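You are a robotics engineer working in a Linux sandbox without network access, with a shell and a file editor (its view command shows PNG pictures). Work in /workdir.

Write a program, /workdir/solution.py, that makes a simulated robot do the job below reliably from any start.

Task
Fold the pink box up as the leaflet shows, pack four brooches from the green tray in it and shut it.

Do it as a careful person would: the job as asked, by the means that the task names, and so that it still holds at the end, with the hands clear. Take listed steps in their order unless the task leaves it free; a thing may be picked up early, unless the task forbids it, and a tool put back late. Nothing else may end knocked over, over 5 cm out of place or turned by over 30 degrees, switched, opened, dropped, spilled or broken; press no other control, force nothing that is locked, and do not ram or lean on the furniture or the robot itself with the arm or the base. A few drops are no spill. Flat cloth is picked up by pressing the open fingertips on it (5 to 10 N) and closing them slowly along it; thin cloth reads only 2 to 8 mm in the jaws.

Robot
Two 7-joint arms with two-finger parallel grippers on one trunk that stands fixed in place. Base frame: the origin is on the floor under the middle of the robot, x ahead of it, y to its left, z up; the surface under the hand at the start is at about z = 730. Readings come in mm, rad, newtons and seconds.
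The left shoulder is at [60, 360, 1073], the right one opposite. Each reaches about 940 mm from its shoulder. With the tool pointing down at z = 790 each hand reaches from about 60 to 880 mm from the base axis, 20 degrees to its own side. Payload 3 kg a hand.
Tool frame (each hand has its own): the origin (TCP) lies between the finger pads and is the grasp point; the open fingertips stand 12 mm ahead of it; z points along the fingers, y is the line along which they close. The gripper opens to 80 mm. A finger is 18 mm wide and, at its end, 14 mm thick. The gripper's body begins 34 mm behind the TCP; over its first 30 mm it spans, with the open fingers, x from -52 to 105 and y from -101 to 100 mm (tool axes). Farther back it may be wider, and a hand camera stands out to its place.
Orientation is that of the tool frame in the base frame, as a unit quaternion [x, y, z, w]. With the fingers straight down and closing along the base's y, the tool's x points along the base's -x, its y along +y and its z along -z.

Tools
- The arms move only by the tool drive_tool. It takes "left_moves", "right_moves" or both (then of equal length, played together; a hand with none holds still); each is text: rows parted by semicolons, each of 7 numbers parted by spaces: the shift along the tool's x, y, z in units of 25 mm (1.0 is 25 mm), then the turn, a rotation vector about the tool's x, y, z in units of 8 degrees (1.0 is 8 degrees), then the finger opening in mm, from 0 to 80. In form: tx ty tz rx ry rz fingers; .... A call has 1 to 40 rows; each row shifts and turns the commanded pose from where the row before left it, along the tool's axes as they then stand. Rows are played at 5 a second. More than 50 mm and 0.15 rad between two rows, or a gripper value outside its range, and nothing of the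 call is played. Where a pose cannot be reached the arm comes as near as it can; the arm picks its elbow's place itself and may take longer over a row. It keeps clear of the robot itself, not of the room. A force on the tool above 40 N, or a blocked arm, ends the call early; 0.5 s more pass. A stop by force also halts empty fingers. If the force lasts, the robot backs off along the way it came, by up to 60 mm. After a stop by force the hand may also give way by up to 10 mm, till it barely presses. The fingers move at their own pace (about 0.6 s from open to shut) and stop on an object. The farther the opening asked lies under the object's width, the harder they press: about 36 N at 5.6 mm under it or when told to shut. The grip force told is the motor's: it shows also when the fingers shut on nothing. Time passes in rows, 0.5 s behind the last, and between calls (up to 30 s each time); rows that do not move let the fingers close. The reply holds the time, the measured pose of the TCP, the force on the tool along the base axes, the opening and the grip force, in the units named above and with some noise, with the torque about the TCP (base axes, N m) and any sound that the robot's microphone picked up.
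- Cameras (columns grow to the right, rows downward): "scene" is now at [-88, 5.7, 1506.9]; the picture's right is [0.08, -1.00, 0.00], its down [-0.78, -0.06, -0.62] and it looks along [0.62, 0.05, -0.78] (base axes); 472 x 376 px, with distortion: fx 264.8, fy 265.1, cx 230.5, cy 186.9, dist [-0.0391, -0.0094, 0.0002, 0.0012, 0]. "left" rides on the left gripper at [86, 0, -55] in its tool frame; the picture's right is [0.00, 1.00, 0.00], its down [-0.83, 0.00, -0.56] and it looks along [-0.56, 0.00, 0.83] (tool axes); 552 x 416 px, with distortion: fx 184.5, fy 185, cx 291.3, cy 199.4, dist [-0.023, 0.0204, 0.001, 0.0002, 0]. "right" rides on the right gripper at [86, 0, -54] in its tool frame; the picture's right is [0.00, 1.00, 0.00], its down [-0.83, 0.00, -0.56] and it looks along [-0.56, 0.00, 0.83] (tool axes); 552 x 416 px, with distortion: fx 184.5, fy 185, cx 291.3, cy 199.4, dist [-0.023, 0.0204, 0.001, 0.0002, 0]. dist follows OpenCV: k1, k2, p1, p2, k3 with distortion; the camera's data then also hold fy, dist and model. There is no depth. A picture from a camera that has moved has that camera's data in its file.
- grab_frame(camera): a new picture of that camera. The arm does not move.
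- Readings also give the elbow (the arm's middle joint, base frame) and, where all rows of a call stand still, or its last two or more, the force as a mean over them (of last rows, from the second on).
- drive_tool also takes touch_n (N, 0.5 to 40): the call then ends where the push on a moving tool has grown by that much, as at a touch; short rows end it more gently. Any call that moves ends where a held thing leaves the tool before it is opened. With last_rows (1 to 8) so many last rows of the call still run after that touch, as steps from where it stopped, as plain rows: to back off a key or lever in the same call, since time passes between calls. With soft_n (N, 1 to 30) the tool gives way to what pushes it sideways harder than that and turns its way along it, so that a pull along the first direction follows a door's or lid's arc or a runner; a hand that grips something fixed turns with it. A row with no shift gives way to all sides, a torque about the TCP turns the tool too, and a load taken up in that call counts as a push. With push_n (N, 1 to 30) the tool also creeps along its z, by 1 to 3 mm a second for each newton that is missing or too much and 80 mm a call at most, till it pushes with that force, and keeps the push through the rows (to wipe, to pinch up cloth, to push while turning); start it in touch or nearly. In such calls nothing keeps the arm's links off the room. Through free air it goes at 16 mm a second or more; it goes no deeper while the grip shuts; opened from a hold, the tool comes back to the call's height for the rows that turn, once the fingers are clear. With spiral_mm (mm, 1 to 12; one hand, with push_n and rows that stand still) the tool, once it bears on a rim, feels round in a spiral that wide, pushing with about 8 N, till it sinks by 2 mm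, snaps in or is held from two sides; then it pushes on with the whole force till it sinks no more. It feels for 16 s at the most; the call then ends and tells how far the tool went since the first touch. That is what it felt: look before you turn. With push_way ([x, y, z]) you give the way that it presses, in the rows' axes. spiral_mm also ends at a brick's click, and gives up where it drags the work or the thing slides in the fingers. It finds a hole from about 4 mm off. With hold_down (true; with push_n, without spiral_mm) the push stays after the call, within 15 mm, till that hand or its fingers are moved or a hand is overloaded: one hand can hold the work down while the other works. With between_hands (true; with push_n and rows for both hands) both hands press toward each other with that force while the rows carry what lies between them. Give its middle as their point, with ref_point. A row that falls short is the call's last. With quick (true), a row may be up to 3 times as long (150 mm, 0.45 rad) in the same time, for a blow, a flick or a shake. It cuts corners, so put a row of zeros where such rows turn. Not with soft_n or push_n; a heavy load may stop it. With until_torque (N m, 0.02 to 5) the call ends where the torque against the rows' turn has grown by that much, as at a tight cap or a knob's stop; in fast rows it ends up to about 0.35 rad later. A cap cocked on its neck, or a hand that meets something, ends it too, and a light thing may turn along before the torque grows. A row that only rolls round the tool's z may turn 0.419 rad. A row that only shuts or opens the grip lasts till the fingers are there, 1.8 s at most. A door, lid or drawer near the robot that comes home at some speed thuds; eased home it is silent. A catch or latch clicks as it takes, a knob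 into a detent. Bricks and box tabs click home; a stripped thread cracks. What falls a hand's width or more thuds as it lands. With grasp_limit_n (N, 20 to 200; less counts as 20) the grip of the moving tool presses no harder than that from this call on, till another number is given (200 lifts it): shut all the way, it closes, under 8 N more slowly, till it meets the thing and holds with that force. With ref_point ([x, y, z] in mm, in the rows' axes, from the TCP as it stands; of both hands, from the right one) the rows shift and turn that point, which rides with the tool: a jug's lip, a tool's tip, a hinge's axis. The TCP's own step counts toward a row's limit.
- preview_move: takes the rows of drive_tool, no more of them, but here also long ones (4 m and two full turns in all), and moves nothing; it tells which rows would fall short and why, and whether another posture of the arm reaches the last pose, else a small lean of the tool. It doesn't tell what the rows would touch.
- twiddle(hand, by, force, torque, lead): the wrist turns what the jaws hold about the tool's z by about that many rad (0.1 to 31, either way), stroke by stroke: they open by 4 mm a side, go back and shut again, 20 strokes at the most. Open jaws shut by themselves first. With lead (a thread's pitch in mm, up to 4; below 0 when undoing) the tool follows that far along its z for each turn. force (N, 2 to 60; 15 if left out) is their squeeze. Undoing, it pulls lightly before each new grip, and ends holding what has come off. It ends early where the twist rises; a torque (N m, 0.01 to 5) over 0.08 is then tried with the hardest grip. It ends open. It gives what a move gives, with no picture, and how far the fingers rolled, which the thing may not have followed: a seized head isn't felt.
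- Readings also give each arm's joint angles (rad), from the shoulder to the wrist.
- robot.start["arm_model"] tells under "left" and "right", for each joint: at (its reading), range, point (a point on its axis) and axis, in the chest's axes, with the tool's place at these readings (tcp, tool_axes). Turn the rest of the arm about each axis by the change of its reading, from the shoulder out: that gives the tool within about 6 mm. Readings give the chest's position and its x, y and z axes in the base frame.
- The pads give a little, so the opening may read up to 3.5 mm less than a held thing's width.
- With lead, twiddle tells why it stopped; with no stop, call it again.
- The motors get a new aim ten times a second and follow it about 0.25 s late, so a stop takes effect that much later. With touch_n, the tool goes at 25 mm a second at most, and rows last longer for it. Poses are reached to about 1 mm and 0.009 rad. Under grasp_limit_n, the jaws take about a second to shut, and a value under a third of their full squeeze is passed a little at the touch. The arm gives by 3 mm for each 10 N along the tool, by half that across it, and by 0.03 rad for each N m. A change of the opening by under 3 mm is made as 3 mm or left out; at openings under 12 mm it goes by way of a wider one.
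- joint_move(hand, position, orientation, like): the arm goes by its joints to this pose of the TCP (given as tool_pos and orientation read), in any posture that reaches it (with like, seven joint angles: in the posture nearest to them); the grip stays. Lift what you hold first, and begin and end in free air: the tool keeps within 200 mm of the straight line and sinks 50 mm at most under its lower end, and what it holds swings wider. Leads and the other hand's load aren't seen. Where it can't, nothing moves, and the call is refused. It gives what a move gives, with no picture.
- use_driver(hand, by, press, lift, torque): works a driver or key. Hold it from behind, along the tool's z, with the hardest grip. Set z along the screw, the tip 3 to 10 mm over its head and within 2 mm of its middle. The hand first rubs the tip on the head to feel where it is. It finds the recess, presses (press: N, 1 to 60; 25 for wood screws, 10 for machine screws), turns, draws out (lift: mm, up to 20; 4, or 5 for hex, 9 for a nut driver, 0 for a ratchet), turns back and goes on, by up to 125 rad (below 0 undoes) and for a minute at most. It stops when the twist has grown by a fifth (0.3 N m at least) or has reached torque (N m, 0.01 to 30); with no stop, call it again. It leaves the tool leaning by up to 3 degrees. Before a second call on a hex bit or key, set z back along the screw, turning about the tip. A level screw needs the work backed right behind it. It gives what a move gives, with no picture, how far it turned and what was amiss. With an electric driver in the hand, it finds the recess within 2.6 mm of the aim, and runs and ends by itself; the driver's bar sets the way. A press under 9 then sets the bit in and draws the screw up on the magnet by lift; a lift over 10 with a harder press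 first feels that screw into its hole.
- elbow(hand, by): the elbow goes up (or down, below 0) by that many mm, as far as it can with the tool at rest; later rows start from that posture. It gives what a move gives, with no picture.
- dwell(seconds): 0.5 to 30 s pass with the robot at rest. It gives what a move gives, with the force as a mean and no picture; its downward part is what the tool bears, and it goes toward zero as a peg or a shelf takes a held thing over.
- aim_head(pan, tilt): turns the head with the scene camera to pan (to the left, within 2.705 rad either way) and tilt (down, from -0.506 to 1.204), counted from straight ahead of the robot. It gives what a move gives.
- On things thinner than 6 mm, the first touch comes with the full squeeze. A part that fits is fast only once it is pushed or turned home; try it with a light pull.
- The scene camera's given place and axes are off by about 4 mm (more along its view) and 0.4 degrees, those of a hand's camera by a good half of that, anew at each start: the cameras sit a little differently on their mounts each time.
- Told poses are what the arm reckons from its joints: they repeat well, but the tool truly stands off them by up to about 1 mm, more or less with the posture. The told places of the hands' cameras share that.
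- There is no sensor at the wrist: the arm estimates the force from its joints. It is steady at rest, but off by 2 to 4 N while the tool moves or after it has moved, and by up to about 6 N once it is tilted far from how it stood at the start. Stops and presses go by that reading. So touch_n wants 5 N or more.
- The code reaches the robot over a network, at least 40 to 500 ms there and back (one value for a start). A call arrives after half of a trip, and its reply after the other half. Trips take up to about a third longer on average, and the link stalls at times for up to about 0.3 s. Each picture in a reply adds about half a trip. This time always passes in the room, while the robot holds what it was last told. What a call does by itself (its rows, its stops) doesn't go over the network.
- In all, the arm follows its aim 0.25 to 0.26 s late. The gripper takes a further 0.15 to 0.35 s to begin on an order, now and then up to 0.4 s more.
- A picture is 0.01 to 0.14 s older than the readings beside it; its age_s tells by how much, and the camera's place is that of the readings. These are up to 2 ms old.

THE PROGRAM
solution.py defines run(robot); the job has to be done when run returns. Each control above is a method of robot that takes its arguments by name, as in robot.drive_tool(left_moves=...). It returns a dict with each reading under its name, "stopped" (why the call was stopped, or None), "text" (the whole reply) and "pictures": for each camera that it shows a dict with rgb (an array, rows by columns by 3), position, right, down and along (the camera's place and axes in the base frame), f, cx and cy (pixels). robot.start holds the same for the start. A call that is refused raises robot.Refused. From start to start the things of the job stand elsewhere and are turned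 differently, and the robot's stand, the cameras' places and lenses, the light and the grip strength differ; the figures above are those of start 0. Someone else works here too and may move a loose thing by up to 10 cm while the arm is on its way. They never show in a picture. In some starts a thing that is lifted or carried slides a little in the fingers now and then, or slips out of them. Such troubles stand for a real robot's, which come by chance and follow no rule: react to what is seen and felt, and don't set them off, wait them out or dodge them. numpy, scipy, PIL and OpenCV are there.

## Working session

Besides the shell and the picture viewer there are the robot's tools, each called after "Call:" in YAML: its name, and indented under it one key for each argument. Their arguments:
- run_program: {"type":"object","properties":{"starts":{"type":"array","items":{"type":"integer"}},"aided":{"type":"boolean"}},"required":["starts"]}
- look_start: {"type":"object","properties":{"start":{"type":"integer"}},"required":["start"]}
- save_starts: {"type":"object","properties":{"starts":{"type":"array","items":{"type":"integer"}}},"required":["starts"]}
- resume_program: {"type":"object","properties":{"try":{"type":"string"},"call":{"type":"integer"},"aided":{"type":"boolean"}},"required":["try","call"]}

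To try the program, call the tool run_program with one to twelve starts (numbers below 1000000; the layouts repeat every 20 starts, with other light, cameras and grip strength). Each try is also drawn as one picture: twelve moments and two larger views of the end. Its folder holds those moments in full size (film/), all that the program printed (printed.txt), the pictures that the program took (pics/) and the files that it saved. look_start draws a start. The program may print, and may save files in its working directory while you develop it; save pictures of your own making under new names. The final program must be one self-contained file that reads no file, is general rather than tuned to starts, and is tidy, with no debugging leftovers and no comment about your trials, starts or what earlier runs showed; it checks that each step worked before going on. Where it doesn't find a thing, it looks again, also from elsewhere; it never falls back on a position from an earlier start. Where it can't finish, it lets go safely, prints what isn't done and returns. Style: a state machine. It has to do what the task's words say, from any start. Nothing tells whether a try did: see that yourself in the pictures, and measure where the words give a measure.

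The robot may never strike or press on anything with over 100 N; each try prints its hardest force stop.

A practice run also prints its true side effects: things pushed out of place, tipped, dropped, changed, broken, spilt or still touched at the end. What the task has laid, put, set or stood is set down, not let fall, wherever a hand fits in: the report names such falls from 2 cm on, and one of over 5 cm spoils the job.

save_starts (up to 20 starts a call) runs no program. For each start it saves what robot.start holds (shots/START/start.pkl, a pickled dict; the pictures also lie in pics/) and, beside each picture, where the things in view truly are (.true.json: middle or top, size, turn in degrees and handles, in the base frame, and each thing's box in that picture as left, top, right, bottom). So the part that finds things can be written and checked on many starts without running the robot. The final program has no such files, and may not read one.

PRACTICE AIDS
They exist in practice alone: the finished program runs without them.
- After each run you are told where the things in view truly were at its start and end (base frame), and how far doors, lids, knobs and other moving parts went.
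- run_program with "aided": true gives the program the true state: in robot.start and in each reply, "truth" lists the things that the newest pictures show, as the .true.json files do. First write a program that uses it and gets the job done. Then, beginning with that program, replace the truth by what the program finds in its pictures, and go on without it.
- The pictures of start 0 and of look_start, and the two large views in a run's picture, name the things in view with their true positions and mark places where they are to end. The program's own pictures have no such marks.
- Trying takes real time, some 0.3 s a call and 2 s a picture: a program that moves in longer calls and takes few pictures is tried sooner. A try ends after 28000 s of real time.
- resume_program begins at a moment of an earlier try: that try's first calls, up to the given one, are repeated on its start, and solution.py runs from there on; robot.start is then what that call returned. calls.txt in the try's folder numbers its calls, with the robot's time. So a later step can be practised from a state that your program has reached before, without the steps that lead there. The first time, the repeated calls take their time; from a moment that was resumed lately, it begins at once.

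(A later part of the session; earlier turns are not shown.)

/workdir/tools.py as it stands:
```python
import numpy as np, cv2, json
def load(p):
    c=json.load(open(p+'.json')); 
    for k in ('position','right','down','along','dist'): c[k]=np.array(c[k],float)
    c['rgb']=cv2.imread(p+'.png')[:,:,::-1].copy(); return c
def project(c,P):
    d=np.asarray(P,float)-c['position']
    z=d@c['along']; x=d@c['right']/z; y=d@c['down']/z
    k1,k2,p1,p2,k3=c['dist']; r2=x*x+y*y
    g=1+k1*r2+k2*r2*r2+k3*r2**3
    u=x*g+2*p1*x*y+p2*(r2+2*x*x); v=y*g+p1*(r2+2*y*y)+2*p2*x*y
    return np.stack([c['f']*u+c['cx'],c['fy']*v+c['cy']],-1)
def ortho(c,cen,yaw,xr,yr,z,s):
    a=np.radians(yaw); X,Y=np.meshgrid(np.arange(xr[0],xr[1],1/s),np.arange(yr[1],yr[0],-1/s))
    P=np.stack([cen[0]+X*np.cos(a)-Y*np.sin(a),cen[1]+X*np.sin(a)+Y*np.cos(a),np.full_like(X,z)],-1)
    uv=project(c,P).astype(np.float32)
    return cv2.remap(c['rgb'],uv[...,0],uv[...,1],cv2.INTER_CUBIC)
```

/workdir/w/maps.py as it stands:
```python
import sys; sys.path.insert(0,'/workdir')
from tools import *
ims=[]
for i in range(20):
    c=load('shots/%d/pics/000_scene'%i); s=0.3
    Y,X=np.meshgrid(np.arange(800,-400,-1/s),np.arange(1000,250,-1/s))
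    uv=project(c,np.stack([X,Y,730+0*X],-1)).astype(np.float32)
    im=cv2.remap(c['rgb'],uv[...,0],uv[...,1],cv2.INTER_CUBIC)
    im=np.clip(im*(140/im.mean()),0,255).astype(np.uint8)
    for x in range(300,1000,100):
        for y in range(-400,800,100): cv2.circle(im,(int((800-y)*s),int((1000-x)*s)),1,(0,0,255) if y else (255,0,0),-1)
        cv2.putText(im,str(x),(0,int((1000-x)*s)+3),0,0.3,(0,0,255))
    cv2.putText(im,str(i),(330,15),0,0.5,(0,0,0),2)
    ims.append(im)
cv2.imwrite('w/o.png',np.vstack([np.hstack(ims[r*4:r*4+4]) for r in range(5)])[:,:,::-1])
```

Call:
resume_program:
  try: "runs/023_start17"
  call: 74
  aided: true

```text
start 17: the program ran to its end; ended at 181 s after 10 calls; force stops 0; side effects: none; picture: runs/024_start17/film.png
truly, at the start (base frame, mm): pink box middle [526.0, 114.0, 731.0], turned -5.0 degrees; brooch middle [626.0, -287.0, 746.0], turned 38.0 degrees; pink box inside top [526.0, 115.0, 733.0], turned -5.0 degrees; brooch middle [676.0, -232.0, 746.0], turned -42.0 degrees; brooch middle [570.0, -237.0, 746.0], turned 78.0 degrees; brooch middle [620.0, -181.0, 746.0], turned -2.0 degrees; green tray middle [623.0, -234.0, 735.0], turned 138.0 degrees; pink box right side middle [631.0, 104.0, 731.0], turned to -0.0 degrees (shut 90.0, open 0.0); box leaflet middle [878.0, 152.0, 863.0], turned -95.0 degrees; pink box right back ear middle [640.0, 199.0, 731.0], turned to 0.0 degrees (shut 90.0, open 0.0); pink box right front ear middle [622.0, 7.0, 731.0], turned to -0.0 degrees (shut 90.0, open 0.0); pink box back wall middle [534.0, 210.0, 731.0], turned to -0.0 degrees (shut 90.0, open 0.0); pink box right lid wing middle [638.0, 294.0, 731.0], turned to 0.0 degrees (shut 90.0, open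 0.0); pink box front wall middle [517.0, 18.0, 731.0], turned to -0.0 degrees (shut 90.0, open 0.0); pink box wall top middle [514.0, -10.0, 731.0], turned to -0.0 degrees (shut 90.0, open 0.0); pink box lid middle [543.0, 300.0, 731.0], turned to 0.0 degrees (shut 90.0, open 0.0)
truly, at the end (base frame, mm): pink box middle [536.0, 117.0, 732.0], turned -1.0 degrees; brooch middle [626.0, -287.0, 746.0], turned 38.0 degrees; pink box inside top [536.0, 119.0, 733.0], turned -1.0 degrees; brooch middle [676.0, -232.0, 746.0], turned -42.0 degrees; brooch middle [570.0, -237.0, 746.0], turned 78.0 degrees; brooch middle [620.0, -181.0, 746.0], turned -2.0 degrees; pink box wall top middle [535.0, 49.0, 781.0], turned to 85.7 degrees (shut 90.0, open 0.0); pink box inner wall middle [535.0, 53.0, 757.0], turned to 93.4 degrees (shut 90.0, open 0.0); pink box right side middle [618.0, 116.0, 756.0], turned to 89.1 degrees (shut 90.0, open 0.0); pink box right back ear middle [593.0, 192.0, 756.0], turned to 73.6 degrees (shut 90.0, open 0.0); pink box front wall middle [535.0, 46.0, 756.0], turned to 89.4 degrees (shut 90.0, open 0.0); pink box right lid wing middle [635.0, 306.0, 732.0], turned to 0.2 degrees (shut 90.0, open 0.0); pink box right front ear middle [587.0, 48.0, 756.0], turned to 89.6 degrees (shut 90.0, open 0.0); pink box left front ear middle [482.0, 50.0, 757.0], turned to 89.6 degrees (shut 90.0, open 0.0); pink box left side middle [454.0, 119.0, 756.0], turned to 89.0 degrees (shut 90.0, open 0.0); pink box left back ear middle [482.0, 194.0, 756.0], turned to 74.0 degrees (shut 90.0, open 0.0)
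truly, parts that move: pink box right side turns from 90 (shut) to 0 (open) degrees: -0 at the start, -0 to 89.5 on the way, 89.1 at the end; pink box right back ear turns from 90 (shut) to 0 (open) degrees: 0 at the start, 0 to 73.9 on the way, 73.6 at the end; pink box right front ear turns from 90 (shut) to 0 (open) degrees: -0 at the start, -0 to 90.8 on the way, 89.6 at the end; pink box back wall turns from 90 (shut) to 0 (open) degrees: -0 at the start, -0 to -0 on the way, -0 at the end; pink box right lid wing turns from 90 (shut) to 0 (open) degrees: 0 at the start, 0 to 0.2 on the way, 0.2 at the end; pink box front wall turns from 90 (shut) to 0 (open) degrees: -0 at the start, -0 to 90.6 on the way, 89.4 at the end; pink box wall top turns from 90 (shut) to 0 (open) degrees: -0 at the start, -0 to 93.2 on the way, 85.7 at the end; pink box lid turns from 90 (shut) to 0 (open) degrees: 0 at the start, 0 to 0 on the way, 0 at the end
o 0.0 g 21.1 r e[-0.2 0.2 0.4] F[1.5 -0.1 0.5]  rfe=90 wt=75 iw=104 fw=90 rs=88 lfe=90 rbe=74 ls=88 box 0 0 2 y0 t0
o 0.0 g 21.7 r e[-0.4 0.2 1.5] F[0.6 -0.7 2.6]  rfe=90 wt=77 iw=102 fw=90 rs=89 lfe=90 rbe=74 ls=89 box 0 0 2 y0 t0
  >> heard: click, click
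o 0.0 g 22.3 r e[-0.6 0.3 3.0] F[-0.7 -1.7 5.5]  rfe=90 wt=81 iw=98 fw=90 rs=89 lfe=90 rbe=74 ls=89 box 0 0 1 y0 t0
o 0.0 g 21.0 r e[-0.5 0.9 4.7] F[-1.7 -1.6 9.3]  rfe=91 wt=81 iw=98 fw=90 rs=89 lfe=91 rbe=74 ls=89 box 0 0 1 y0 t0
o 0.0 g 21.4 r e[-0.5 1.0 7.6] F[-3.1 -2.5 13.7]  rfe=91 wt=81 iw=98 fw=90 rs=89 lfe=91 rbe=74 ls=89 box 0 0 1 y0 t0
o 0.0 g 22.4 r e[-0.4 1.3 10.2] F[-5.4 -4.4 19.3]  rfe=91 wt=85 iw=94 fw=91 rs=89 lfe=91 rbe=74 ls=89 box 0 0 1 y0 t0
o 0.0 g 21.7 r e[0.1 -0.2 -0.6] F[0.2 0.1 -0.3]  wt=86 rfe=90 iw=93 fw=89 rs=89 lfe=90 rbe=74 ls=89 box 0 0 2 y0 t0
SHORT right 28.2
STOPPED 
  >> right hand out of reach, approached as far as the arm can: row 4 (row 4: the arm would meet the other arm; short by 28.0 mm and 0.14 rad)
o 79.8 g 0.1 r e[0.0 0.0 0.0] F[1.3 0.4 1.2]  wt=86 iw=93 rs=89 rbe=74 fw=89 rfe=90 lfe=90 ls=89 lbe=74 box 0 0 2 y0 t0
```

```bash
cd /workdir; python3 - <<'E'
import json,glob,numpy as np,pickle
from tools import *
def rect(c,yaw,a,b):
    t=np.radians(yaw); R=np.array([[np.cos(t),-np.sin(t)],[np.sin(t),np.cos(t)]])
    return np.array([[a,b],[a,-b],[-a,-b],[-a,b]])@R.T+c[:2]
for i in range(20):
    T={}
    for f in glob.glob('shots/%d/pics/*.true.json'%i):
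        for t in json.load(open(f))['things']: T[t['name']]=t
    b=T['pink box']; g=T.get('green tray'); l=T['box leaflet']
    G=rect(np.array(g['centre']),g['yaw'],85,85); k=G[:,1].argmax()
    L=rect(np.array(l['centre']),l['yaw'],210,96.5); L=L[np.argsort(L[:,0])[:2]]; L=L[np.argsort(L[:,1])]
    c=load('shots/%d/pics/000_scene'%i)
    X,Y=np.meshgrid(np.arange(280,520,1.),np.arange(-330,-50,2.))
    uv=project(c,np.stack([X,Y,730+0*X],-1)).astype(np.float32)
    im=cv2.remap(c['rgb'],uv[...,0],uv[...,1],cv2.INTER_LINEAR).astype(float)
    w=np.median((im[...,0]-im[...,2])/(im.sum(-1)+10),0); d=np.convolve(w,[1]*4+[-1]*4,'same')[6:-6]
    e=286+d.argmax()
    print(i,'box %d %d y%d'%(*b['centre'][:2],b['yaw']),'| edge',e,'| tray %d %d top corner %d %d'%(*g['centre'][:2],*G[k]),'| leaflet front (%d %d) (%d %d)'%(*L[0],*L[1]))
s=pickle.load(open('shots/0/start.pkl','rb')); print(s.keys()); print(s['arm_model']['right'])
E
```

```text
0 box 476 255 y5 | edge 344 | tray 546 -155 top corner 560 -35 | leaflet front (785 100) (676 505)
1 box 528 312 y-12 | edge 330 | tray 631 -73 top corner 706 20 | leaflet front (730 153) (722 573)Traceback (most recent call last):
  File "<stdin>", line 10, in <module>
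KeyError: 'box leaflet'
```

```bash
cd /workdir; cat > w/lay.py <<'E'
import sys; sys.path.insert(0,'/workdir')
import json,glob,numpy as np,pickle
from tools import *
def rect(c,yaw,a,b):
    t=np.radians(yaw); R=np.array([[np.cos(t),-np.sin(t)],[np.sin(t),np.cos(t)]])
    return np.array([[a,b],[a,-b],[-a,-b],[-a,b]])@R.T+c[:2]
def truth(i):
    T={}
    for f in glob.glob('shots/%d/pics/*.true.json'%i):
        for t in json.load(open(f))['things']: T[t['name']]=t
    return T
if __name__=='__main__':
  for i in range(20):
    T=truth(i)
    b=T['pink box']; g=T.get('green tray'); l=[v for k,v in T.items() if 'leaflet' in k]
    G=rect(np.array(g['centre']),g['yaw'],85,85); k=G[:,1].argmax()
    s=''
    if l:
        l=l[0]; L=rect(np.array(l['centre']),l['yaw'],210,96.5); L=L[np.argsort(L[:,0])[:2]]; L=L[np.argsort(L[:,1])]; s='(%d %d) (%d %d)'%(*L[0],*L[1])
    c=load('shots/%d/pics/000_scene'%i)
    X,Y=np.meshgrid(np.arange(280,520,1.),np.arange(-330,-50,2.))
    uv=project(c,np.stack([X,Y,730+0*X],-1)).astype(np.float32)
    im=cv2.remap(c['rgb'],uv[...,0],uv[...,1],cv2.INTER_LINEAR).astype(float)
    w=np.median((im[...,0]-im[...,2])/(im.sum(-1)+10),0); d=np.convolve(w,[1]*4+[-1]*4,'same')[6:-6]
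    e=286+d.argmax()
    print(i,'box %d %d y%d'%(*b['centre'][:2],b['yaw']),'| edge',e,'| tray %d %d corner %d %d'%(*g['centre'][:2],*G[k]),'| leaflet',s, [k for k in T if 'pink box' not in k and k not in('brooch','green tray','box leaflet')])
  s=pickle.load(open('shots/0/start.pkl','rb')); print(s.keys()); print(s['arm_model']['right'])
E
python3 w/lay.py; python3 w/maps.py
```

```text
0 box 476 255 y5 | edge 344 | tray 546 -155 corner 560 -35 | leaflet (785 100) (676 505) ['pink t-shirt']
1 box 528 312 y-12 | edge 330 | tray 631 -73 corner 706 20 | leaflet (730 153) (722 573) []
2 box 592 222 y-2 | edge 375 | tray 617 -170 corner 700 -83 | leaflet  []
3 box 651 265 y-7 | edge 341 | tray 647 -149 corner 594 -40 | leaflet  []
4 box 501 179 y-13 | edge 333 | tray 476 -183 corner 455 -64 | leaflet (684 -38) (721 379) []
5 box 504 180 y26 | edge 339 | tray 624 -175 corner 590 -59 | leaflet (726 63) (660 478) []
6 box 551 183 y5 | edge 344 | tray 585 -189 corner 637 -80 | leaflet  []
7 box 579 69 y-2 | edge 333 | tray 537 -295 corner 587 -186 | leaflet  []Traceback (most recent call last):
  File "/workdir/w/lay.py", line 16, in <module>
    G=rect(np.array(g['centre']),g['yaw'],85,85); k=G[:,1].argmax()
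                    ~^^^^^^^^^^
TypeError: 'NoneType' object is not subscriptable
```

View /workdir/w/o.png

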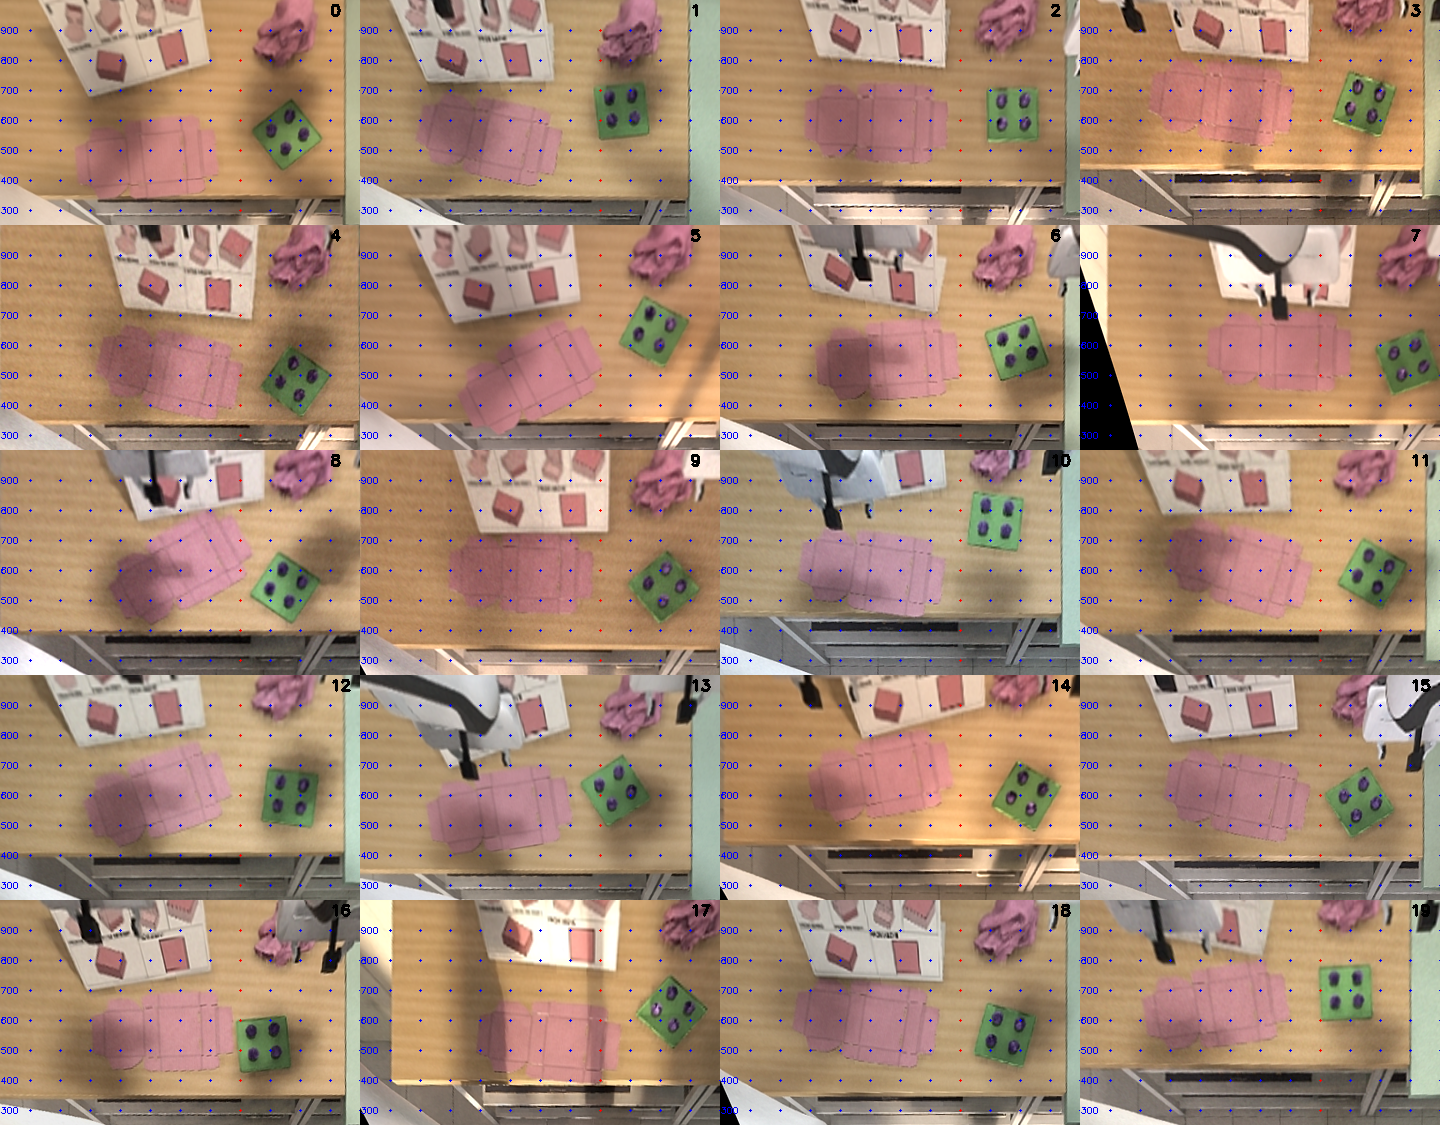

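```bash
cd /workdir; ls; echo; cat lib1.py; echo ------; cat steps.py; echo ------; cat main.py; echo -----; cat w/geom.py; cat w/p.sh; cat tools.py
```

```text
lib0.py
lib1.py
main.py
pics
runs
shots
solution.py
start0
steps.py
tools.py
w

import numpy as np, cv2, pickle
from scipy.spatial.transform import Rotation as Rot
def Rz(a): return Rot.from_euler('z',a,degrees=True).as_matrix()
def Ry(a): return Rot.from_euler('y',a,degrees=True).as_matrix()
def Rx(a): return Rot.from_euler('x',a,degrees=True).as_matrix()
DOWN=np.diag([-1.,1,-1])
V=lambda *a: np.array(a,float)
np.set_printoptions(precision=1,suppress=True,linewidth=200)
class Bot:
    def __init__(s,robot):
        s.r=robot; s.last=robot.start; s.cmd={}; s.open={}
        for h in ('left','right'): s.sync(h); s.open[h]=min(80,max(0,robot.start[h+'_opening']))
    def pose(s,h):
        return np.array(s.last[h+'_tool_pos'],float), Rot.from_quat(s.last[h+'_orientation']).as_matrix()
    def sync(s,h): s.cmd[h]=s.pose(h)
    def force(s,h): return np.array(s.last[h+'_contact_force'])
    def dense(s,h,wps,step,turn):
        p,R=s.cmd[h]; out=[]
        for (q,Q,o) in wps:
            q=np.array(q,float)
            rv=Rot.from_matrix(R.T@Q).as_rotvec()
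            n=max(1,int(np.ceil(max(np.linalg.norm(q-p)/step,np.linalg.norm(rv)/turn)-1e-6)))
            for i in range(1,n+1):
                out.append((p+(q-p)*i/n,R@Rot.from_rotvec(rv*i/n).as_matrix(),o))
            p,R=q,Q
        return out
    def go(s,left=None,right=None,step=45.,turn=0.14,**kw):
        paths={h:s.dense(h,w,step,turn) for h,w in (('left',left),('right',right)) if w}
        n=max(len(p) for p in paths.values())
        for p in paths.values(): p+= [p[-1]]*(n-len(p))
        for i in range(0,n,40):
            args={}
            for h,path in paths.items():
                p,R=s.cmd[h]; rows=[]
                for q,Q,o in path[i:i+40]:
                    rows.append(list(R.T@(q-p)/25)+list(np.degrees(Rot.from_matrix(R.T@Q).as_rotvec())/8)+[o]); p,R=q,Q
                s.cmd[h]=(p,R); s.open[h]=o
                args[h+'_moves']='; '.join(' '.join('%.5f'%v for v in r) for r in rows)
            s.last=s.r.drive_tool(**args,**kw)
            with open('log.pkl','ab') as f: pickle.dump(({k:v for k,v in s.last.items() if k!='pictures'},dict(s.cmd)),f)
            for h in paths:
                e=np.linalg.norm(s.pose(h)[0]-s.cmd[h][0])
                if e>3.5+0.45*np.linalg.norm(s.force(h)): print('SHORT',h,round(e,1)); s.sync(h)
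            if s.last['stopped'] or 'out of reach' in s.last['text']:
                print('STOPPED',(s.last['stopped'] or '')[:110])
                for h in paths: s.sync(h)
                break
        for l in s.last['text'].split('\n'):
            if not l.startswith(('t:','left_','right_','chest','head','left joints','right joints','stops so far','stopped in')): print('  >>',l)
        return s.last
    def truth(s):
        return {x['name'].replace('pink box ',''):x for x in s.last['truth']}
    def angles(s):
        return ' '.join('%s=%d'%(''.join(w[0] for w in k.split()) if ' ' in k else k,x['now']) for k,x in s.truth().items() if 'now' in x)
class Frame:
    def __init__(s,c,yaw): s.c=V(c[0],c[1],730); s.yaw=yaw; s.R=Rz(yaw)
    def P(s,*p): return s.c+s.R@V(*p)
    def inv(s,p): return s.R.T@(np.array(p,float)-s.c)
    def tip(s,p,R,off=(0,0,12),o=0):
        """pose that puts tool point off at box point p, R in the box frame"""
        Q=s.R@R
        return (s.P(*p)-Q@V(*off),Q,o)
def frame(b):
    x=b.truth()['pink box']; return Frame(x['centre'],x['yaw'])
def show(b,F,tag='',keys=None,hands=('left','right')):
    s=tag+' '
    f=lambda v:'['+' '.join('%.1f'%x for x in v)+']'
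    for h in hands:
        p,R=b.pose(h); s+='%s e%s F%s '%(h[0],f(F.R.T@(p-b.cmd[h][0])),f(F.R.T@b.force(h)))
    T=b.truth(); x=T.get('pink box')
    A={(''.join(w[0] for w in k.split()) if ' ' in k else k):y['now'] for k,y in T.items() if 'now' in y}
    print(s,' '.join('%s=%.0f'%(k,a) for k,a in A.items() if (k in keys.split() if keys else abs(a)>0.7)), ('box %.0f %.0f %.0f y%.0f t%.0f'%(*F.inv(x['centre']),x['yaw']-F.yaw,x['tilt'])) if x else '')
def rowtext(p,R,wps):
    rows=[]
    for q,Q,o in wps:
        rows.append(list(R.T@(q-p)/25)+list(np.degrees(Rot.from_matrix(R.T@Q).as_rotvec())/8)+[o]); p,R=q,Q
    return '; '.join(' '.join('%.5f'%v for v in r) for r in rows)
def preview(b,h,wps):
    r=b.r.preview_move(**{h+'_moves':rowtext(*b.cmd[h],wps)})
    return r['text']
def look(b,*cams):
    for c in cams: b.r.grab_frame(camera=c)
------
HAND={1:'left',-1:'right'}
def across(e,t): return Rx(-e*t)@Rz(-90*e)@DOWN
def along(e,t): return Rx(-e*t)@DOWN
def both(b,e,mine,other,**kw): return b.go(**{HAND[e]:mine,HAND[-e]:other},**kw)
def one(b,e,w,**kw): return b.go(**{HAND[e]:w},**kw)
def side(b,F,sg,top=174):
    e=sg
    RH=along(-e,22); offh=(0,-e*14,12); H=(-sg*30,-e*32)
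    RR=across(e,24); off=(8,-14*sg*e,11)
    def Q(u,z,v): return F.tip((sg*u,e*v,z),RR,off)
    def P(r,th,v=35,dz=0):
        t=np.radians(th)
        return Q(81.5+r*np.cos(t)+np.sin(t),1.5+r*np.sin(t)-np.cos(t)+dz,v)
    both(b,e,[F.tip((sg*100,e*170,130),RR,off)],[F.tip((H[0],-e*170,130),RH,offh)])
    both(b,e,[P(58,0,dz=80)],[F.tip((*H,80),RH,offh)])
    both(b,e,[P(58,0,dz=10)],[F.tip((*H,10),RH,offh)])
    both(b,e,[P(52,0)],[F.tip((*H,-7),RH,offh)],step=3)
    one(b,e,[P(45,0)],step=2); show(b,F,'pre')
    one(b,e,[P(45,t) for t in np.arange(3,61,3)]); show(b,F,'60',hands=[HAND[e]])
    one(b,e,[Q(135,38,35),Q(138,10,50),Q(125,10,50),Q(112,24,50),Q(95,33,50)]+[P(np.interp(t,[80,130],[37,43]),t,50) for t in np.arange(80,top+1,5)]+[P(43,top,50)],step=6); show(b,F,'top',hands=[HAND[e]])
    one(b,e,[P(42,t,50) for t in np.arange(top,74,-10)]+[Q(100,45,50)],step=8); show(b,F,'  rel',hands=[])
    both(b,e,[Q(100,90,50),Q(100,110,150)],[F.tip((*H,80),RH,offh),F.tip((H[0],-e*150,110),RH,offh)])
def ear(b,F,sg,e):
    RH=across(-e,20); RR=across(e,20)
    def Hd(u,z,o,v=40): return F.tip((sg*u,-e*v,z),RH,(0,0,0),o)
    def Q(u,v,z,o): # middle of the inner fingertip
        return F.tip((sg*u,e*v,z),RR,(0,-sg*e*(o/2+7),12),o)
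    def P(a,r,o,z=16):
        t=np.radians(a); return Q(81.5-r*np.sin(t),68+r*np.cos(t),z,o)
    both(b,e,[P(-80,40,14,90)],[Hd(81.5,90,30)])
    both(b,e,[P(-80,40,14)],[Hd(81.5,34,30)],step=20)
    one(b,-e,[Hd(81.5,34,0)]*3); show(b,F,'held',hands=[])
    one(b,e,[P(a,40,np.interp(a,[-20,20,90],[14,20,56])) for a in np.arange(-70,131,10)]); show(b,F,'130',hands=[HAND[e]])
    one(b,e,[P(a,40,np.interp(a,[-20,20,90],[14,20,56])) for a in (120,105,90,75)]+[P(60,42,44,30),P(60,42,44,90)],step=20); show(b,F,'rel',hands=[])
    one(b,-e,[Hd(81.5,34,30)]*3+[Hd(81.5,90,30)],step=15)
def front(b,F,sg=1,U=42):
    RH=across(1,22)
    def Hd(u,z,o,v=40): return F.tip((sg*u,v,z),RH,(0,0,0),o)
    def Q(v,z,tilt,o=0): return F.tip((U,v,z),Rx(tilt)@DOWN,(0,o/2+14,12),o)
    def T(th,r=103):
        t=np.radians(th); return Q(-71.5-r*np.cos(t)-np.interp(th,[10,40],[1,0]),1.5+r*np.sin(t)-12,np.interp(th,[10,40],[5,25]))
    b.go(left=[Hd(82,100,30,100)],right=[Q(-195,120,5)])
    b.go(left=[Hd(82,90,30),Hd(82,34,30)],right=[Q(-190,15,5)],step=20)
    b.go(left=[Hd(82,34,0)]*3); show(b,F,'held')
    b.go(left=[Hd(82,54,0)],right=[Q(-186,4,5)],step=5); show(b,F,'up')
    b.go(right=[T(8)],step=3); show(b,F,'8')
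    b.go(left=[Hd(82,z,0) for z in np.linspace(52,33,8)],right=[T(t) for t in np.arange(9,31,3)]); show(b,F,'30')
    b.go(right=[T(t) for t in np.arange(33,51,3)]); show(b,F,'50')
    b.go(right=[T(t) for t in np.arange(51,76,3)]); show(b,F,'75')
    b.go(right=[Q(-72.5,82,25)],step=4); show(b,F,'90')
def roll(b,F):
    def S(psi,r=30):
        tilt=np.interp(psi,[-60,-10,90],[0,22,25]); t=np.radians(tilt); a=np.radians(psi)
        k=np.radians(np.interp(psi,[0,90],[0,90]))
        hinge=V(-71.5+7*np.cos(k),50.5+7*np.sin(k))
        d=V(np.cos(a),np.sin(a)); n=V(-np.sin(a),np.cos(a)); y=V(np.cos(t),np.sin(t))
        mid=hinge+d*r+n*(1.5+7*abs(y@n))
        pad=mid-7*y
        o=float(np.clip((pad[0]+73.5)/np.cos(t),40 if psi>10 else 0,80)) if psi<70 else 20
        return F.tip((42,pad[0],pad[1]),Rx(tilt)@DOWN,(0,o/2,12),o)
    for a0,a1 in ((90,60),(60,30),(30,0),(0,-30),(-30,-60),(-60,-80)):
        b.go(right=[S(p,33) for p in np.arange(a0-5,a1-1,-5)]); show(b,F,'psi %d o %.0f'%(a1,b.last['right_opening']))
        if a1==0:
            RH=across(1,22)
            b.go(left=[F.tip((82,40,34),RH,(0,0,0),30)]*3+[F.tip((82,40,90),RH,(0,0,0),30),F.tip((82,150,120),RH,(0,0,0),30)],step=25); show(b,F,'free')
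    b.go(right=[F.tip((42,-68,14),DOWN,(0,0,12),o) for o in (14,14,14,0,0,0)]); show(b,F,'shut o %.1f'%b.last['right_opening'])
    b.go(right=[F.tip((42,-68,14),DOWN,(0,0,12),o) for o in (40,40,40)]); show(b,F,'open')
------
def run(robot):
    b=Bot(robot); F=frame(b)
    def G(o,z,u=42): return F.tip((u,-66,z),DOWN,(0,0,12),o)
    def S(): show(b,F,'o %.1f g %.1f'%(b.last['right_opening'],b.last['right_grip_force']),hands=['right'])
    b.go(right=[G(0,90)]*3+[G(0,60)],step=10); S()
    for z in (52,50,48,45,42):
        b.go(right=[G(0,z)]*3,step=2); S()
    b.go(right=[G(0,70)]); S()
    b.go(right=[F.tip((0,20,130),Rx(-20)@Ry(25)@DOWN,(0,0,12),80)]); S()
    look(b,'left','right')
-----
import numpy as np
from scipy.spatial import cKDTree
def loft(levels,step=4):
    P=[]
    zs=[l[0] for l in levels]
    for z in np.arange(zs[0],zs[-1]+0.01,step):
        x0,x1,y0,y1=[np.interp(z,zs,[l[i] for l in levels]) for i in (1,2,3,4)]
        xs=np.linspace(x0,x1,int((x1-x0)/step)+2); ys=np.linspace(y0,y1,int((y1-y0)/step)+2)
        if z==zs[0] or z+step>zs[-1]: P+=[(x,y,-z) for x in xs for y in ys]
        else: P+=[(x,y,-z) for x in xs for y in (y0,y1)]+[(x,y,-z) for x in (x0,x1) for y in ys]
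    return np.array(P)
def parts(o):
    h=o/2
    th=np.linspace(0,2*np.pi,60)
    d={'f+':loft([(-12,-9,9,h,h+14),(34,-10,10,h,h+26)],3),'f-':loft([(-12,-9,9,-h-14,-h),(34,-10,10,-h-26,-h)],3),
       'body':loft([(34,-16,16,-88,88),(48,-22,22,-102,102),(85,-31,31,-102,102),(112,-31,31,-95,95)]),
       'cam':loft([(44,80,95,-18,18),(70,72,108,-18,18),(85,82,92,-18,18)]),
       'mount':np.array([(x,0,-np.interp(x,[25,85],[92,68])) for x in np.arange(25,85,4)]),
       'block':loft([(42,-52,-29,-15,15),(85,-52,-29,-15,15)]),
       'wrist':np.array([(45*np.cos(t),45*np.sin(t),-z) for t in th for z in np.arange(112,260,5)])}
    return d
def world(pose): 
    p,R,o=pose; return {k:P@R.T+p for k,P in parts(o).items()}
def gap(a,b):
    A,B=world(a),world(b); best=(1e9,)
    for k,P in A.items():
        T=cKDTree(P)
        for l,Q in B.items():
            d=T.query(Q)[0].min()
            if d<best[0]: best=(round(d,1),k,l)
    return best
def low(a):
    A=world(a); return {k:round(P[:,2].min()-730,1) for k,P in A.items() if k in('body','cam','block','f+','f-')}
#!/bin/bash
cat $(ls -d /workdir/runs/* | tail -${2:-1} | head -1)/printed.txt | cut -c1-${1:-250}
import numpy as np, cv2, json
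def load(p):
    c=json.load(open(p+'.json')); 
    for k in ('position','right','down','along','dist'): c[k]=np.array(c[k],float)
    c['rgb']=cv2.imread(p+'.png')[:,:,::-1].copy(); return c
def project(c,P):
    d=np.asarray(P,float)-c['position']
    z=d@c['along']; x=d@c['right']/z; y=d@c['down']/z
    k1,k2,p1,p2,k3=c['dist']; r2=x*x+y*y
    g=1+k1*r2+k2*r2*r2+k3*r2**3
    u=x*g+2*p1*x*y+p2*(r2+2*x*x); v=y*g+p1*(r2+2*y*y)+2*p2*x*y
    return np.stack([c['f']*u+c['cx'],c['fy']*v+c['cy']],-1)
def ortho(c,cen,yaw,xr,yr,z,s):
    a=np.radians(yaw); X,Y=np.meshgrid(np.arange(xr[0],xr[1],1/s),np.arange(yr[1],yr[0],-1/s))
    P=np.stack([cen[0]+X*np.cos(a)-Y*np.sin(a),cen[1]+X*np.sin(a)+Y*np.cos(a),np.full_like(X,z)],-1)
    uv=project(c,P).astype(np.float32)
    return cv2.remap(c['rgb'],uv[...,0],uv[...,1],cv2.INTER_CUBIC)
```

```bash
cd /workdir; ls runs; tail -25 runs/024_start17/calls.txt | cut -c1-250; ls runs/024_start17 runs/024_start17/film; cat shots/17/pics/000_scene.true.json | head -c 5000
```

```text
002_start0
003_start0
004_start9
005_start17
006_start17
007_start17
008_start17
009_start17
010_start17
011_start17
012_start17
013_start17
014_start17
015_start17
016_start17
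017_start17
018_start17
019_start17
020_start17
021_start17
022_start17
023_start17
024_start17
60 148.8 s drive_tool
61 151.6 s drive_tool
62 153.4 s drive_tool
63 154.5 s drive_tool
64 156.2 s drive_tool
65 157.8 s drive_tool
66 159.4 s drive_tool
67 161.2 s drive_tool
68 162.8 s drive_tool
69 164.3 s drive_tool
70 165.5 s drive_tool
71 166.7 s drive_tool
72 166.7 s grab_frame
73 168.3 s drive_tool
74 169.4 s drive_tool
75 171.2 s drive_tool
76 173.0 s drive_tool
77 174.1 s drive_tool
78 175.4 s drive_tool
79 176.7 s drive_tool
80 178.1 s drive_tool
81 178.8 s drive_tool
82 181.1 s drive_tool
83 181.1 s grab_frame
84 181.2 s grab_frame
runs/024_start17:
calls.txt
film
film.png
log.pkl
pics
printed.txt
solution.py

runs/024_start17/film:
00_149s.png
01_149s.png
02_158s.png
03_158s.png
04_158s.png
05_167s.png
06_167s.png
07_177s.png
08_177s.png
09_177s.png
10_181s.png
11_181s.png
{"time_s": 0.0, "things": [{"name": "pink box", "centre": [526.0, 114.0, 731.0], "size": [163.0, 143.0, 3.0], "yaw": -5.0, "tilt": 0, "foot_top_z": [730.0, 733.0], "box": [171, 182, 212, 216]}, {"name": "brooch", "centre": [626.0, -287.0, 746.0], "size": [37.0, 37.0, 24.0], "yaw": 38.0, "tilt": 0, "foot_top_z": [734.0, 758.0], "box": [282, 169, 291, 179]}, {"name": "pink box inside", "top": [526.0, 115.0, 733.0], "size": [136.0, 106.0], "yaw": -5.0}, {"name": "brooch", "centre": [676.0, -232.0, 746.0], "size": [37.0, 37.0, 24.0], "yaw": -42.0, "tilt": 0, "foot_top_z": [734.0, 758.0], "box": [268, 162, 276, 170]}, {"name": "brooch", "centre": [570.0, -237.0, 746.0], "size": [37.0, 37.0, 24.0], "yaw": 78.0, "tilt": 0, "foot_top_z": [734.0, 758.0], "box": [272, 179, 281, 189]}, {"name": "brooch", "centre": [620.0, -181.0, 746.0], "size": [37.0, 37.0, 24.0], "yaw": -2.0, "tilt": 0, "foot_top_z": [734.0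, 758.0], "box": [257, 172, 267, 180]}, {"name": "green tray", "centre": [623.0, -234.0, 735.0], "size": [170.0, 170.0, 10.0], "yaw": 138.0, "tilt": 0, "foot_top_z": [730.0, 740.0], "box": [247, 157, 300, 198]}, {"name": "pink box right side", "centre": [631.0, 104.0, 731.0], "moves": "turns", "axis": [-0.09, -1.0, 0.0], "pivot": [607.0, 106.0, 731.0], "now": -0.0, "shut_open": [90.0, 0.0], "box": [180, 174, 212, 183]}, {"name": "box leaflet", "centre": [878.0, 152.0, 863.0], "size": [420.0, 193.0, 265.0], "yaw": -95.0, "tilt": 0, "foot_top_z": [730.0, 995.0], "box": [134, 86, 231, 157]}, {"name": "pink box right back ear", "centre": [640.0, 199.0, 731.0], "handles": [[638.0, 221.0, 731.0]], "moves": "turns", "axis": [1.0, -0.09, 0.0], "pivot": [638.0, 172.0, 731.0], "now": 0.0, "shut_open": [90.0, 0.0], "box": [167, 175, 181, 182]}, {"name": "pink box right front ear", "centre": [622.0, 7.0, 731.0], "handles": [[616.0, -15.0, 731.0]], "moves": "turns", "axis": [-1.0, 0.09, 0.0], "pivot": [626.0, 36.0, 731.0], "now": -0.0, "shut_open": [90.0, 0.0], "box": [211, 176, 226, 183]}, {"name": "pink box back wall", "centre": [534.0, 210.0, 731.0], "moves": "turns", "axis": [1.0, -0.09, 0.0], "pivot": [532.0, 185.0, 731.0], "now": -0.0, "shut_open": [90.0, 0.0], "box": [159, 182, 179, 215]}, {"name": "pink box right lid wing", "centre": [638.0, 294.0, 731.0], "handles": [[654.0, 304.0, 731.0]], "moves": "turns", "axis": [-0.09, -1.0, 0.0], "pivot": [619.0, 293.0, 731.0], "now": 0.0, "shut_open": [90.0, 0.0], "box": [138, 176, 166, 183]}, {"name": "pink box front wall", "centre": [517.0, 18.0, 731.0], "moves": "turns", "axis": [-1.0, 0.09, 0.0], "pivot": [519.0, 42.0, 731.0], "now": -0.0, "shut_open": [90.0, 0.0], "box": [208, 183, 224, 217]}, {"name": "pink box wall top", "centre":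 [514.0, -10.0, 731.0], "moves": "turns", "axis": [-1.0, 0.09, 0.0], "pivot": [515.0, -6.0, 731.0], "now": -0.0, "shut_open": [90.0, 0.0], "box": [221, 184, 225, 216]}, {"name": "pink box lid", "centre": [543.0, 300.0, 731.0], "moves": "turns", "axis": [1.0, -0.09, 0.0], "pivot": [537.0, 234.0, 731.0], "now": 0.0, "shut_open": [90.0, 0.0], "box": [126, 182, 167, 214]}]}
```

View /workdir/runs/024_start17/film.png

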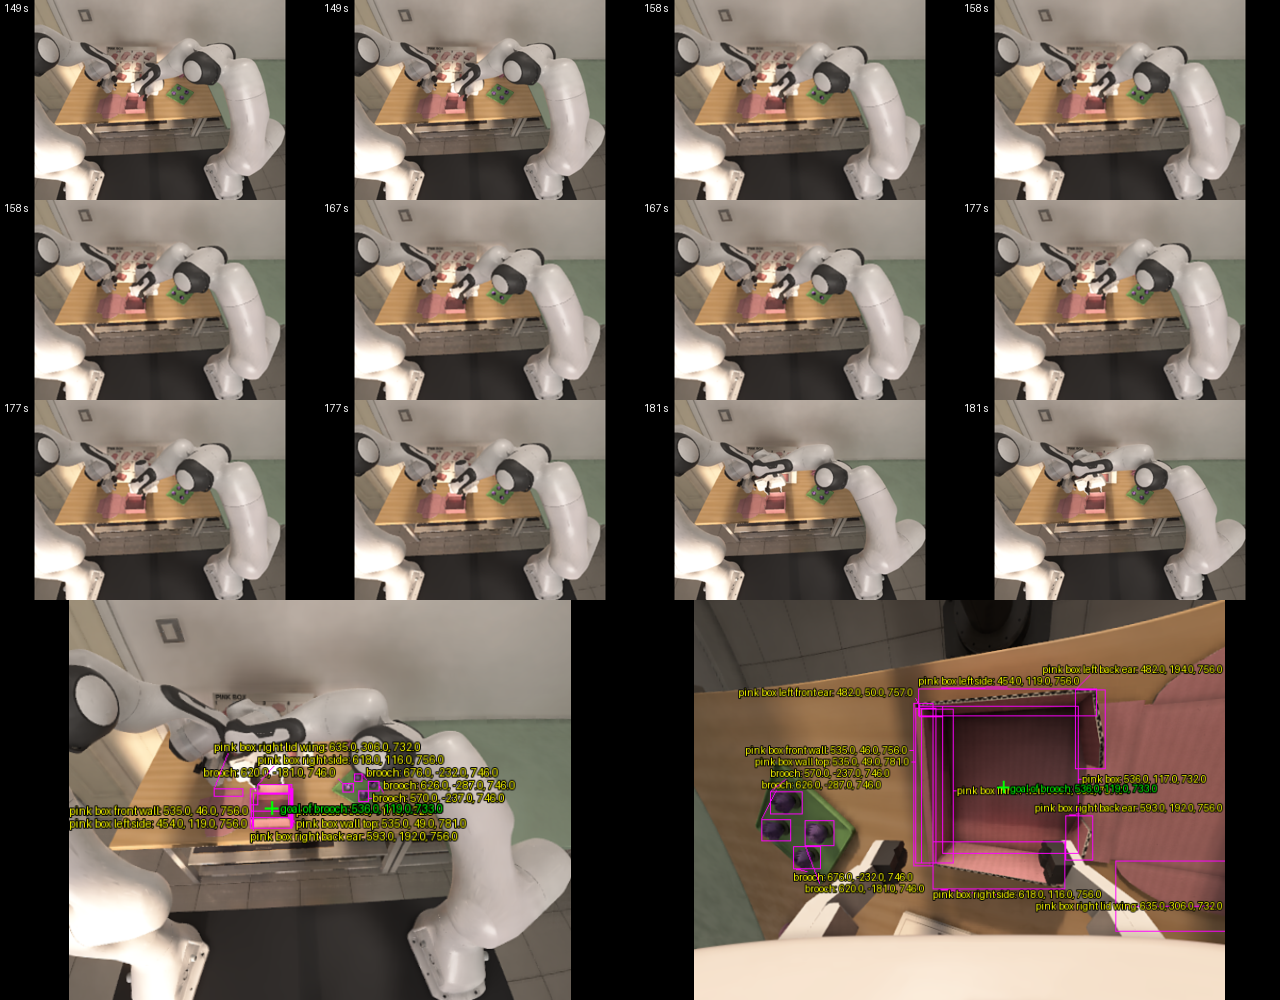

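```bash
cd /workdir; cat runs/024_start17/printed.txt | cut -c1-300; ls runs/024_start17/pics; ls start0/pics; python3 - <<'E'
import json
for t in json.load(open('shots/17/pics/000_scene.true.json'))['things']:
    if 'shut_open' in t: print(t['name'],t['shut_open'],t.get('handles'))
E
```

```text
o 0.0 g 21.1 r e[-0.2 0.2 0.4] F[1.5 -0.1 0.5]  rfe=90 wt=75 iw=104 fw=90 rs=88 lfe=90 rbe=74 ls=88 box 0 0 2 y0 t0
o 0.0 g 21.7 r e[-0.4 0.2 1.5] F[0.6 -0.7 2.6]  rfe=90 wt=77 iw=102 fw=90 rs=89 lfe=90 rbe=74 ls=89 box 0 0 2 y0 t0
  >> heard: click, click
o 0.0 g 22.3 r e[-0.6 0.3 3.0] F[-0.7 -1.7 5.5]  rfe=90 wt=81 iw=98 fw=90 rs=89 lfe=90 rbe=74 ls=89 box 0 0 1 y0 t0
o 0.0 g 21.0 r e[-0.5 0.9 4.7] F[-1.7 -1.6 9.3]  rfe=91 wt=81 iw=98 fw=90 rs=89 lfe=91 rbe=74 ls=89 box 0 0 1 y0 t0
o 0.0 g 21.4 r e[-0.5 1.0 7.6] F[-3.1 -2.5 13.7]  rfe=91 wt=81 iw=98 fw=90 rs=89 lfe=91 rbe=74 ls=89 box 0 0 1 y0 t0
o 0.0 g 22.4 r e[-0.4 1.3 10.2] F[-5.4 -4.4 19.3]  rfe=91 wt=85 iw=94 fw=91 rs=89 lfe=91 rbe=74 ls=89 box 0 0 1 y0 t0
o 0.0 g 21.7 r e[0.1 -0.2 -0.6] F[0.2 0.1 -0.3]  wt=86 rfe=90 iw=93 fw=89 rs=89 lfe=90 rbe=74 ls=89 box 0 0 2 y0 t0
SHORT right 28.2
STOPPED 
  >> right hand out of reach, approached as far as the arm can: row 4 (row 4: the arm would meet the other arm; short by 28.0 mm and 0.14 rad)
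o 79.8 g 0.1 r e[0.0 0.0 0.0] F[1.3 0.4 1.2]  wt=86 iw=93 rs=89 rbe=74 fw=89 rfe=90 lfe=90 ls=89 lbe=74 box 0 0 2 y0 t0
109_left.json
109_left.png
110_right.json
110_right.png
000_left.json
000_left.png
000_right.json
000_right.png
000_scene.json
000_scene.png
pink box right side [90.0, 0.0] None
pink box right back ear [90.0, 0.0] [[638.0, 221.0, 731.0]]
pink box right front ear [90.0, 0.0] [[616.0, -15.0, 731.0]]
pink box back wall [90.0, 0.0] None
pink box right lid wing [90.0, 0.0] [[654.0, 304.0, 731.0]]
pink box front wall [90.0, 0.0] None
pink box wall top [90.0, 0.0] None
pink box lid [90.0, 0.0] None
```

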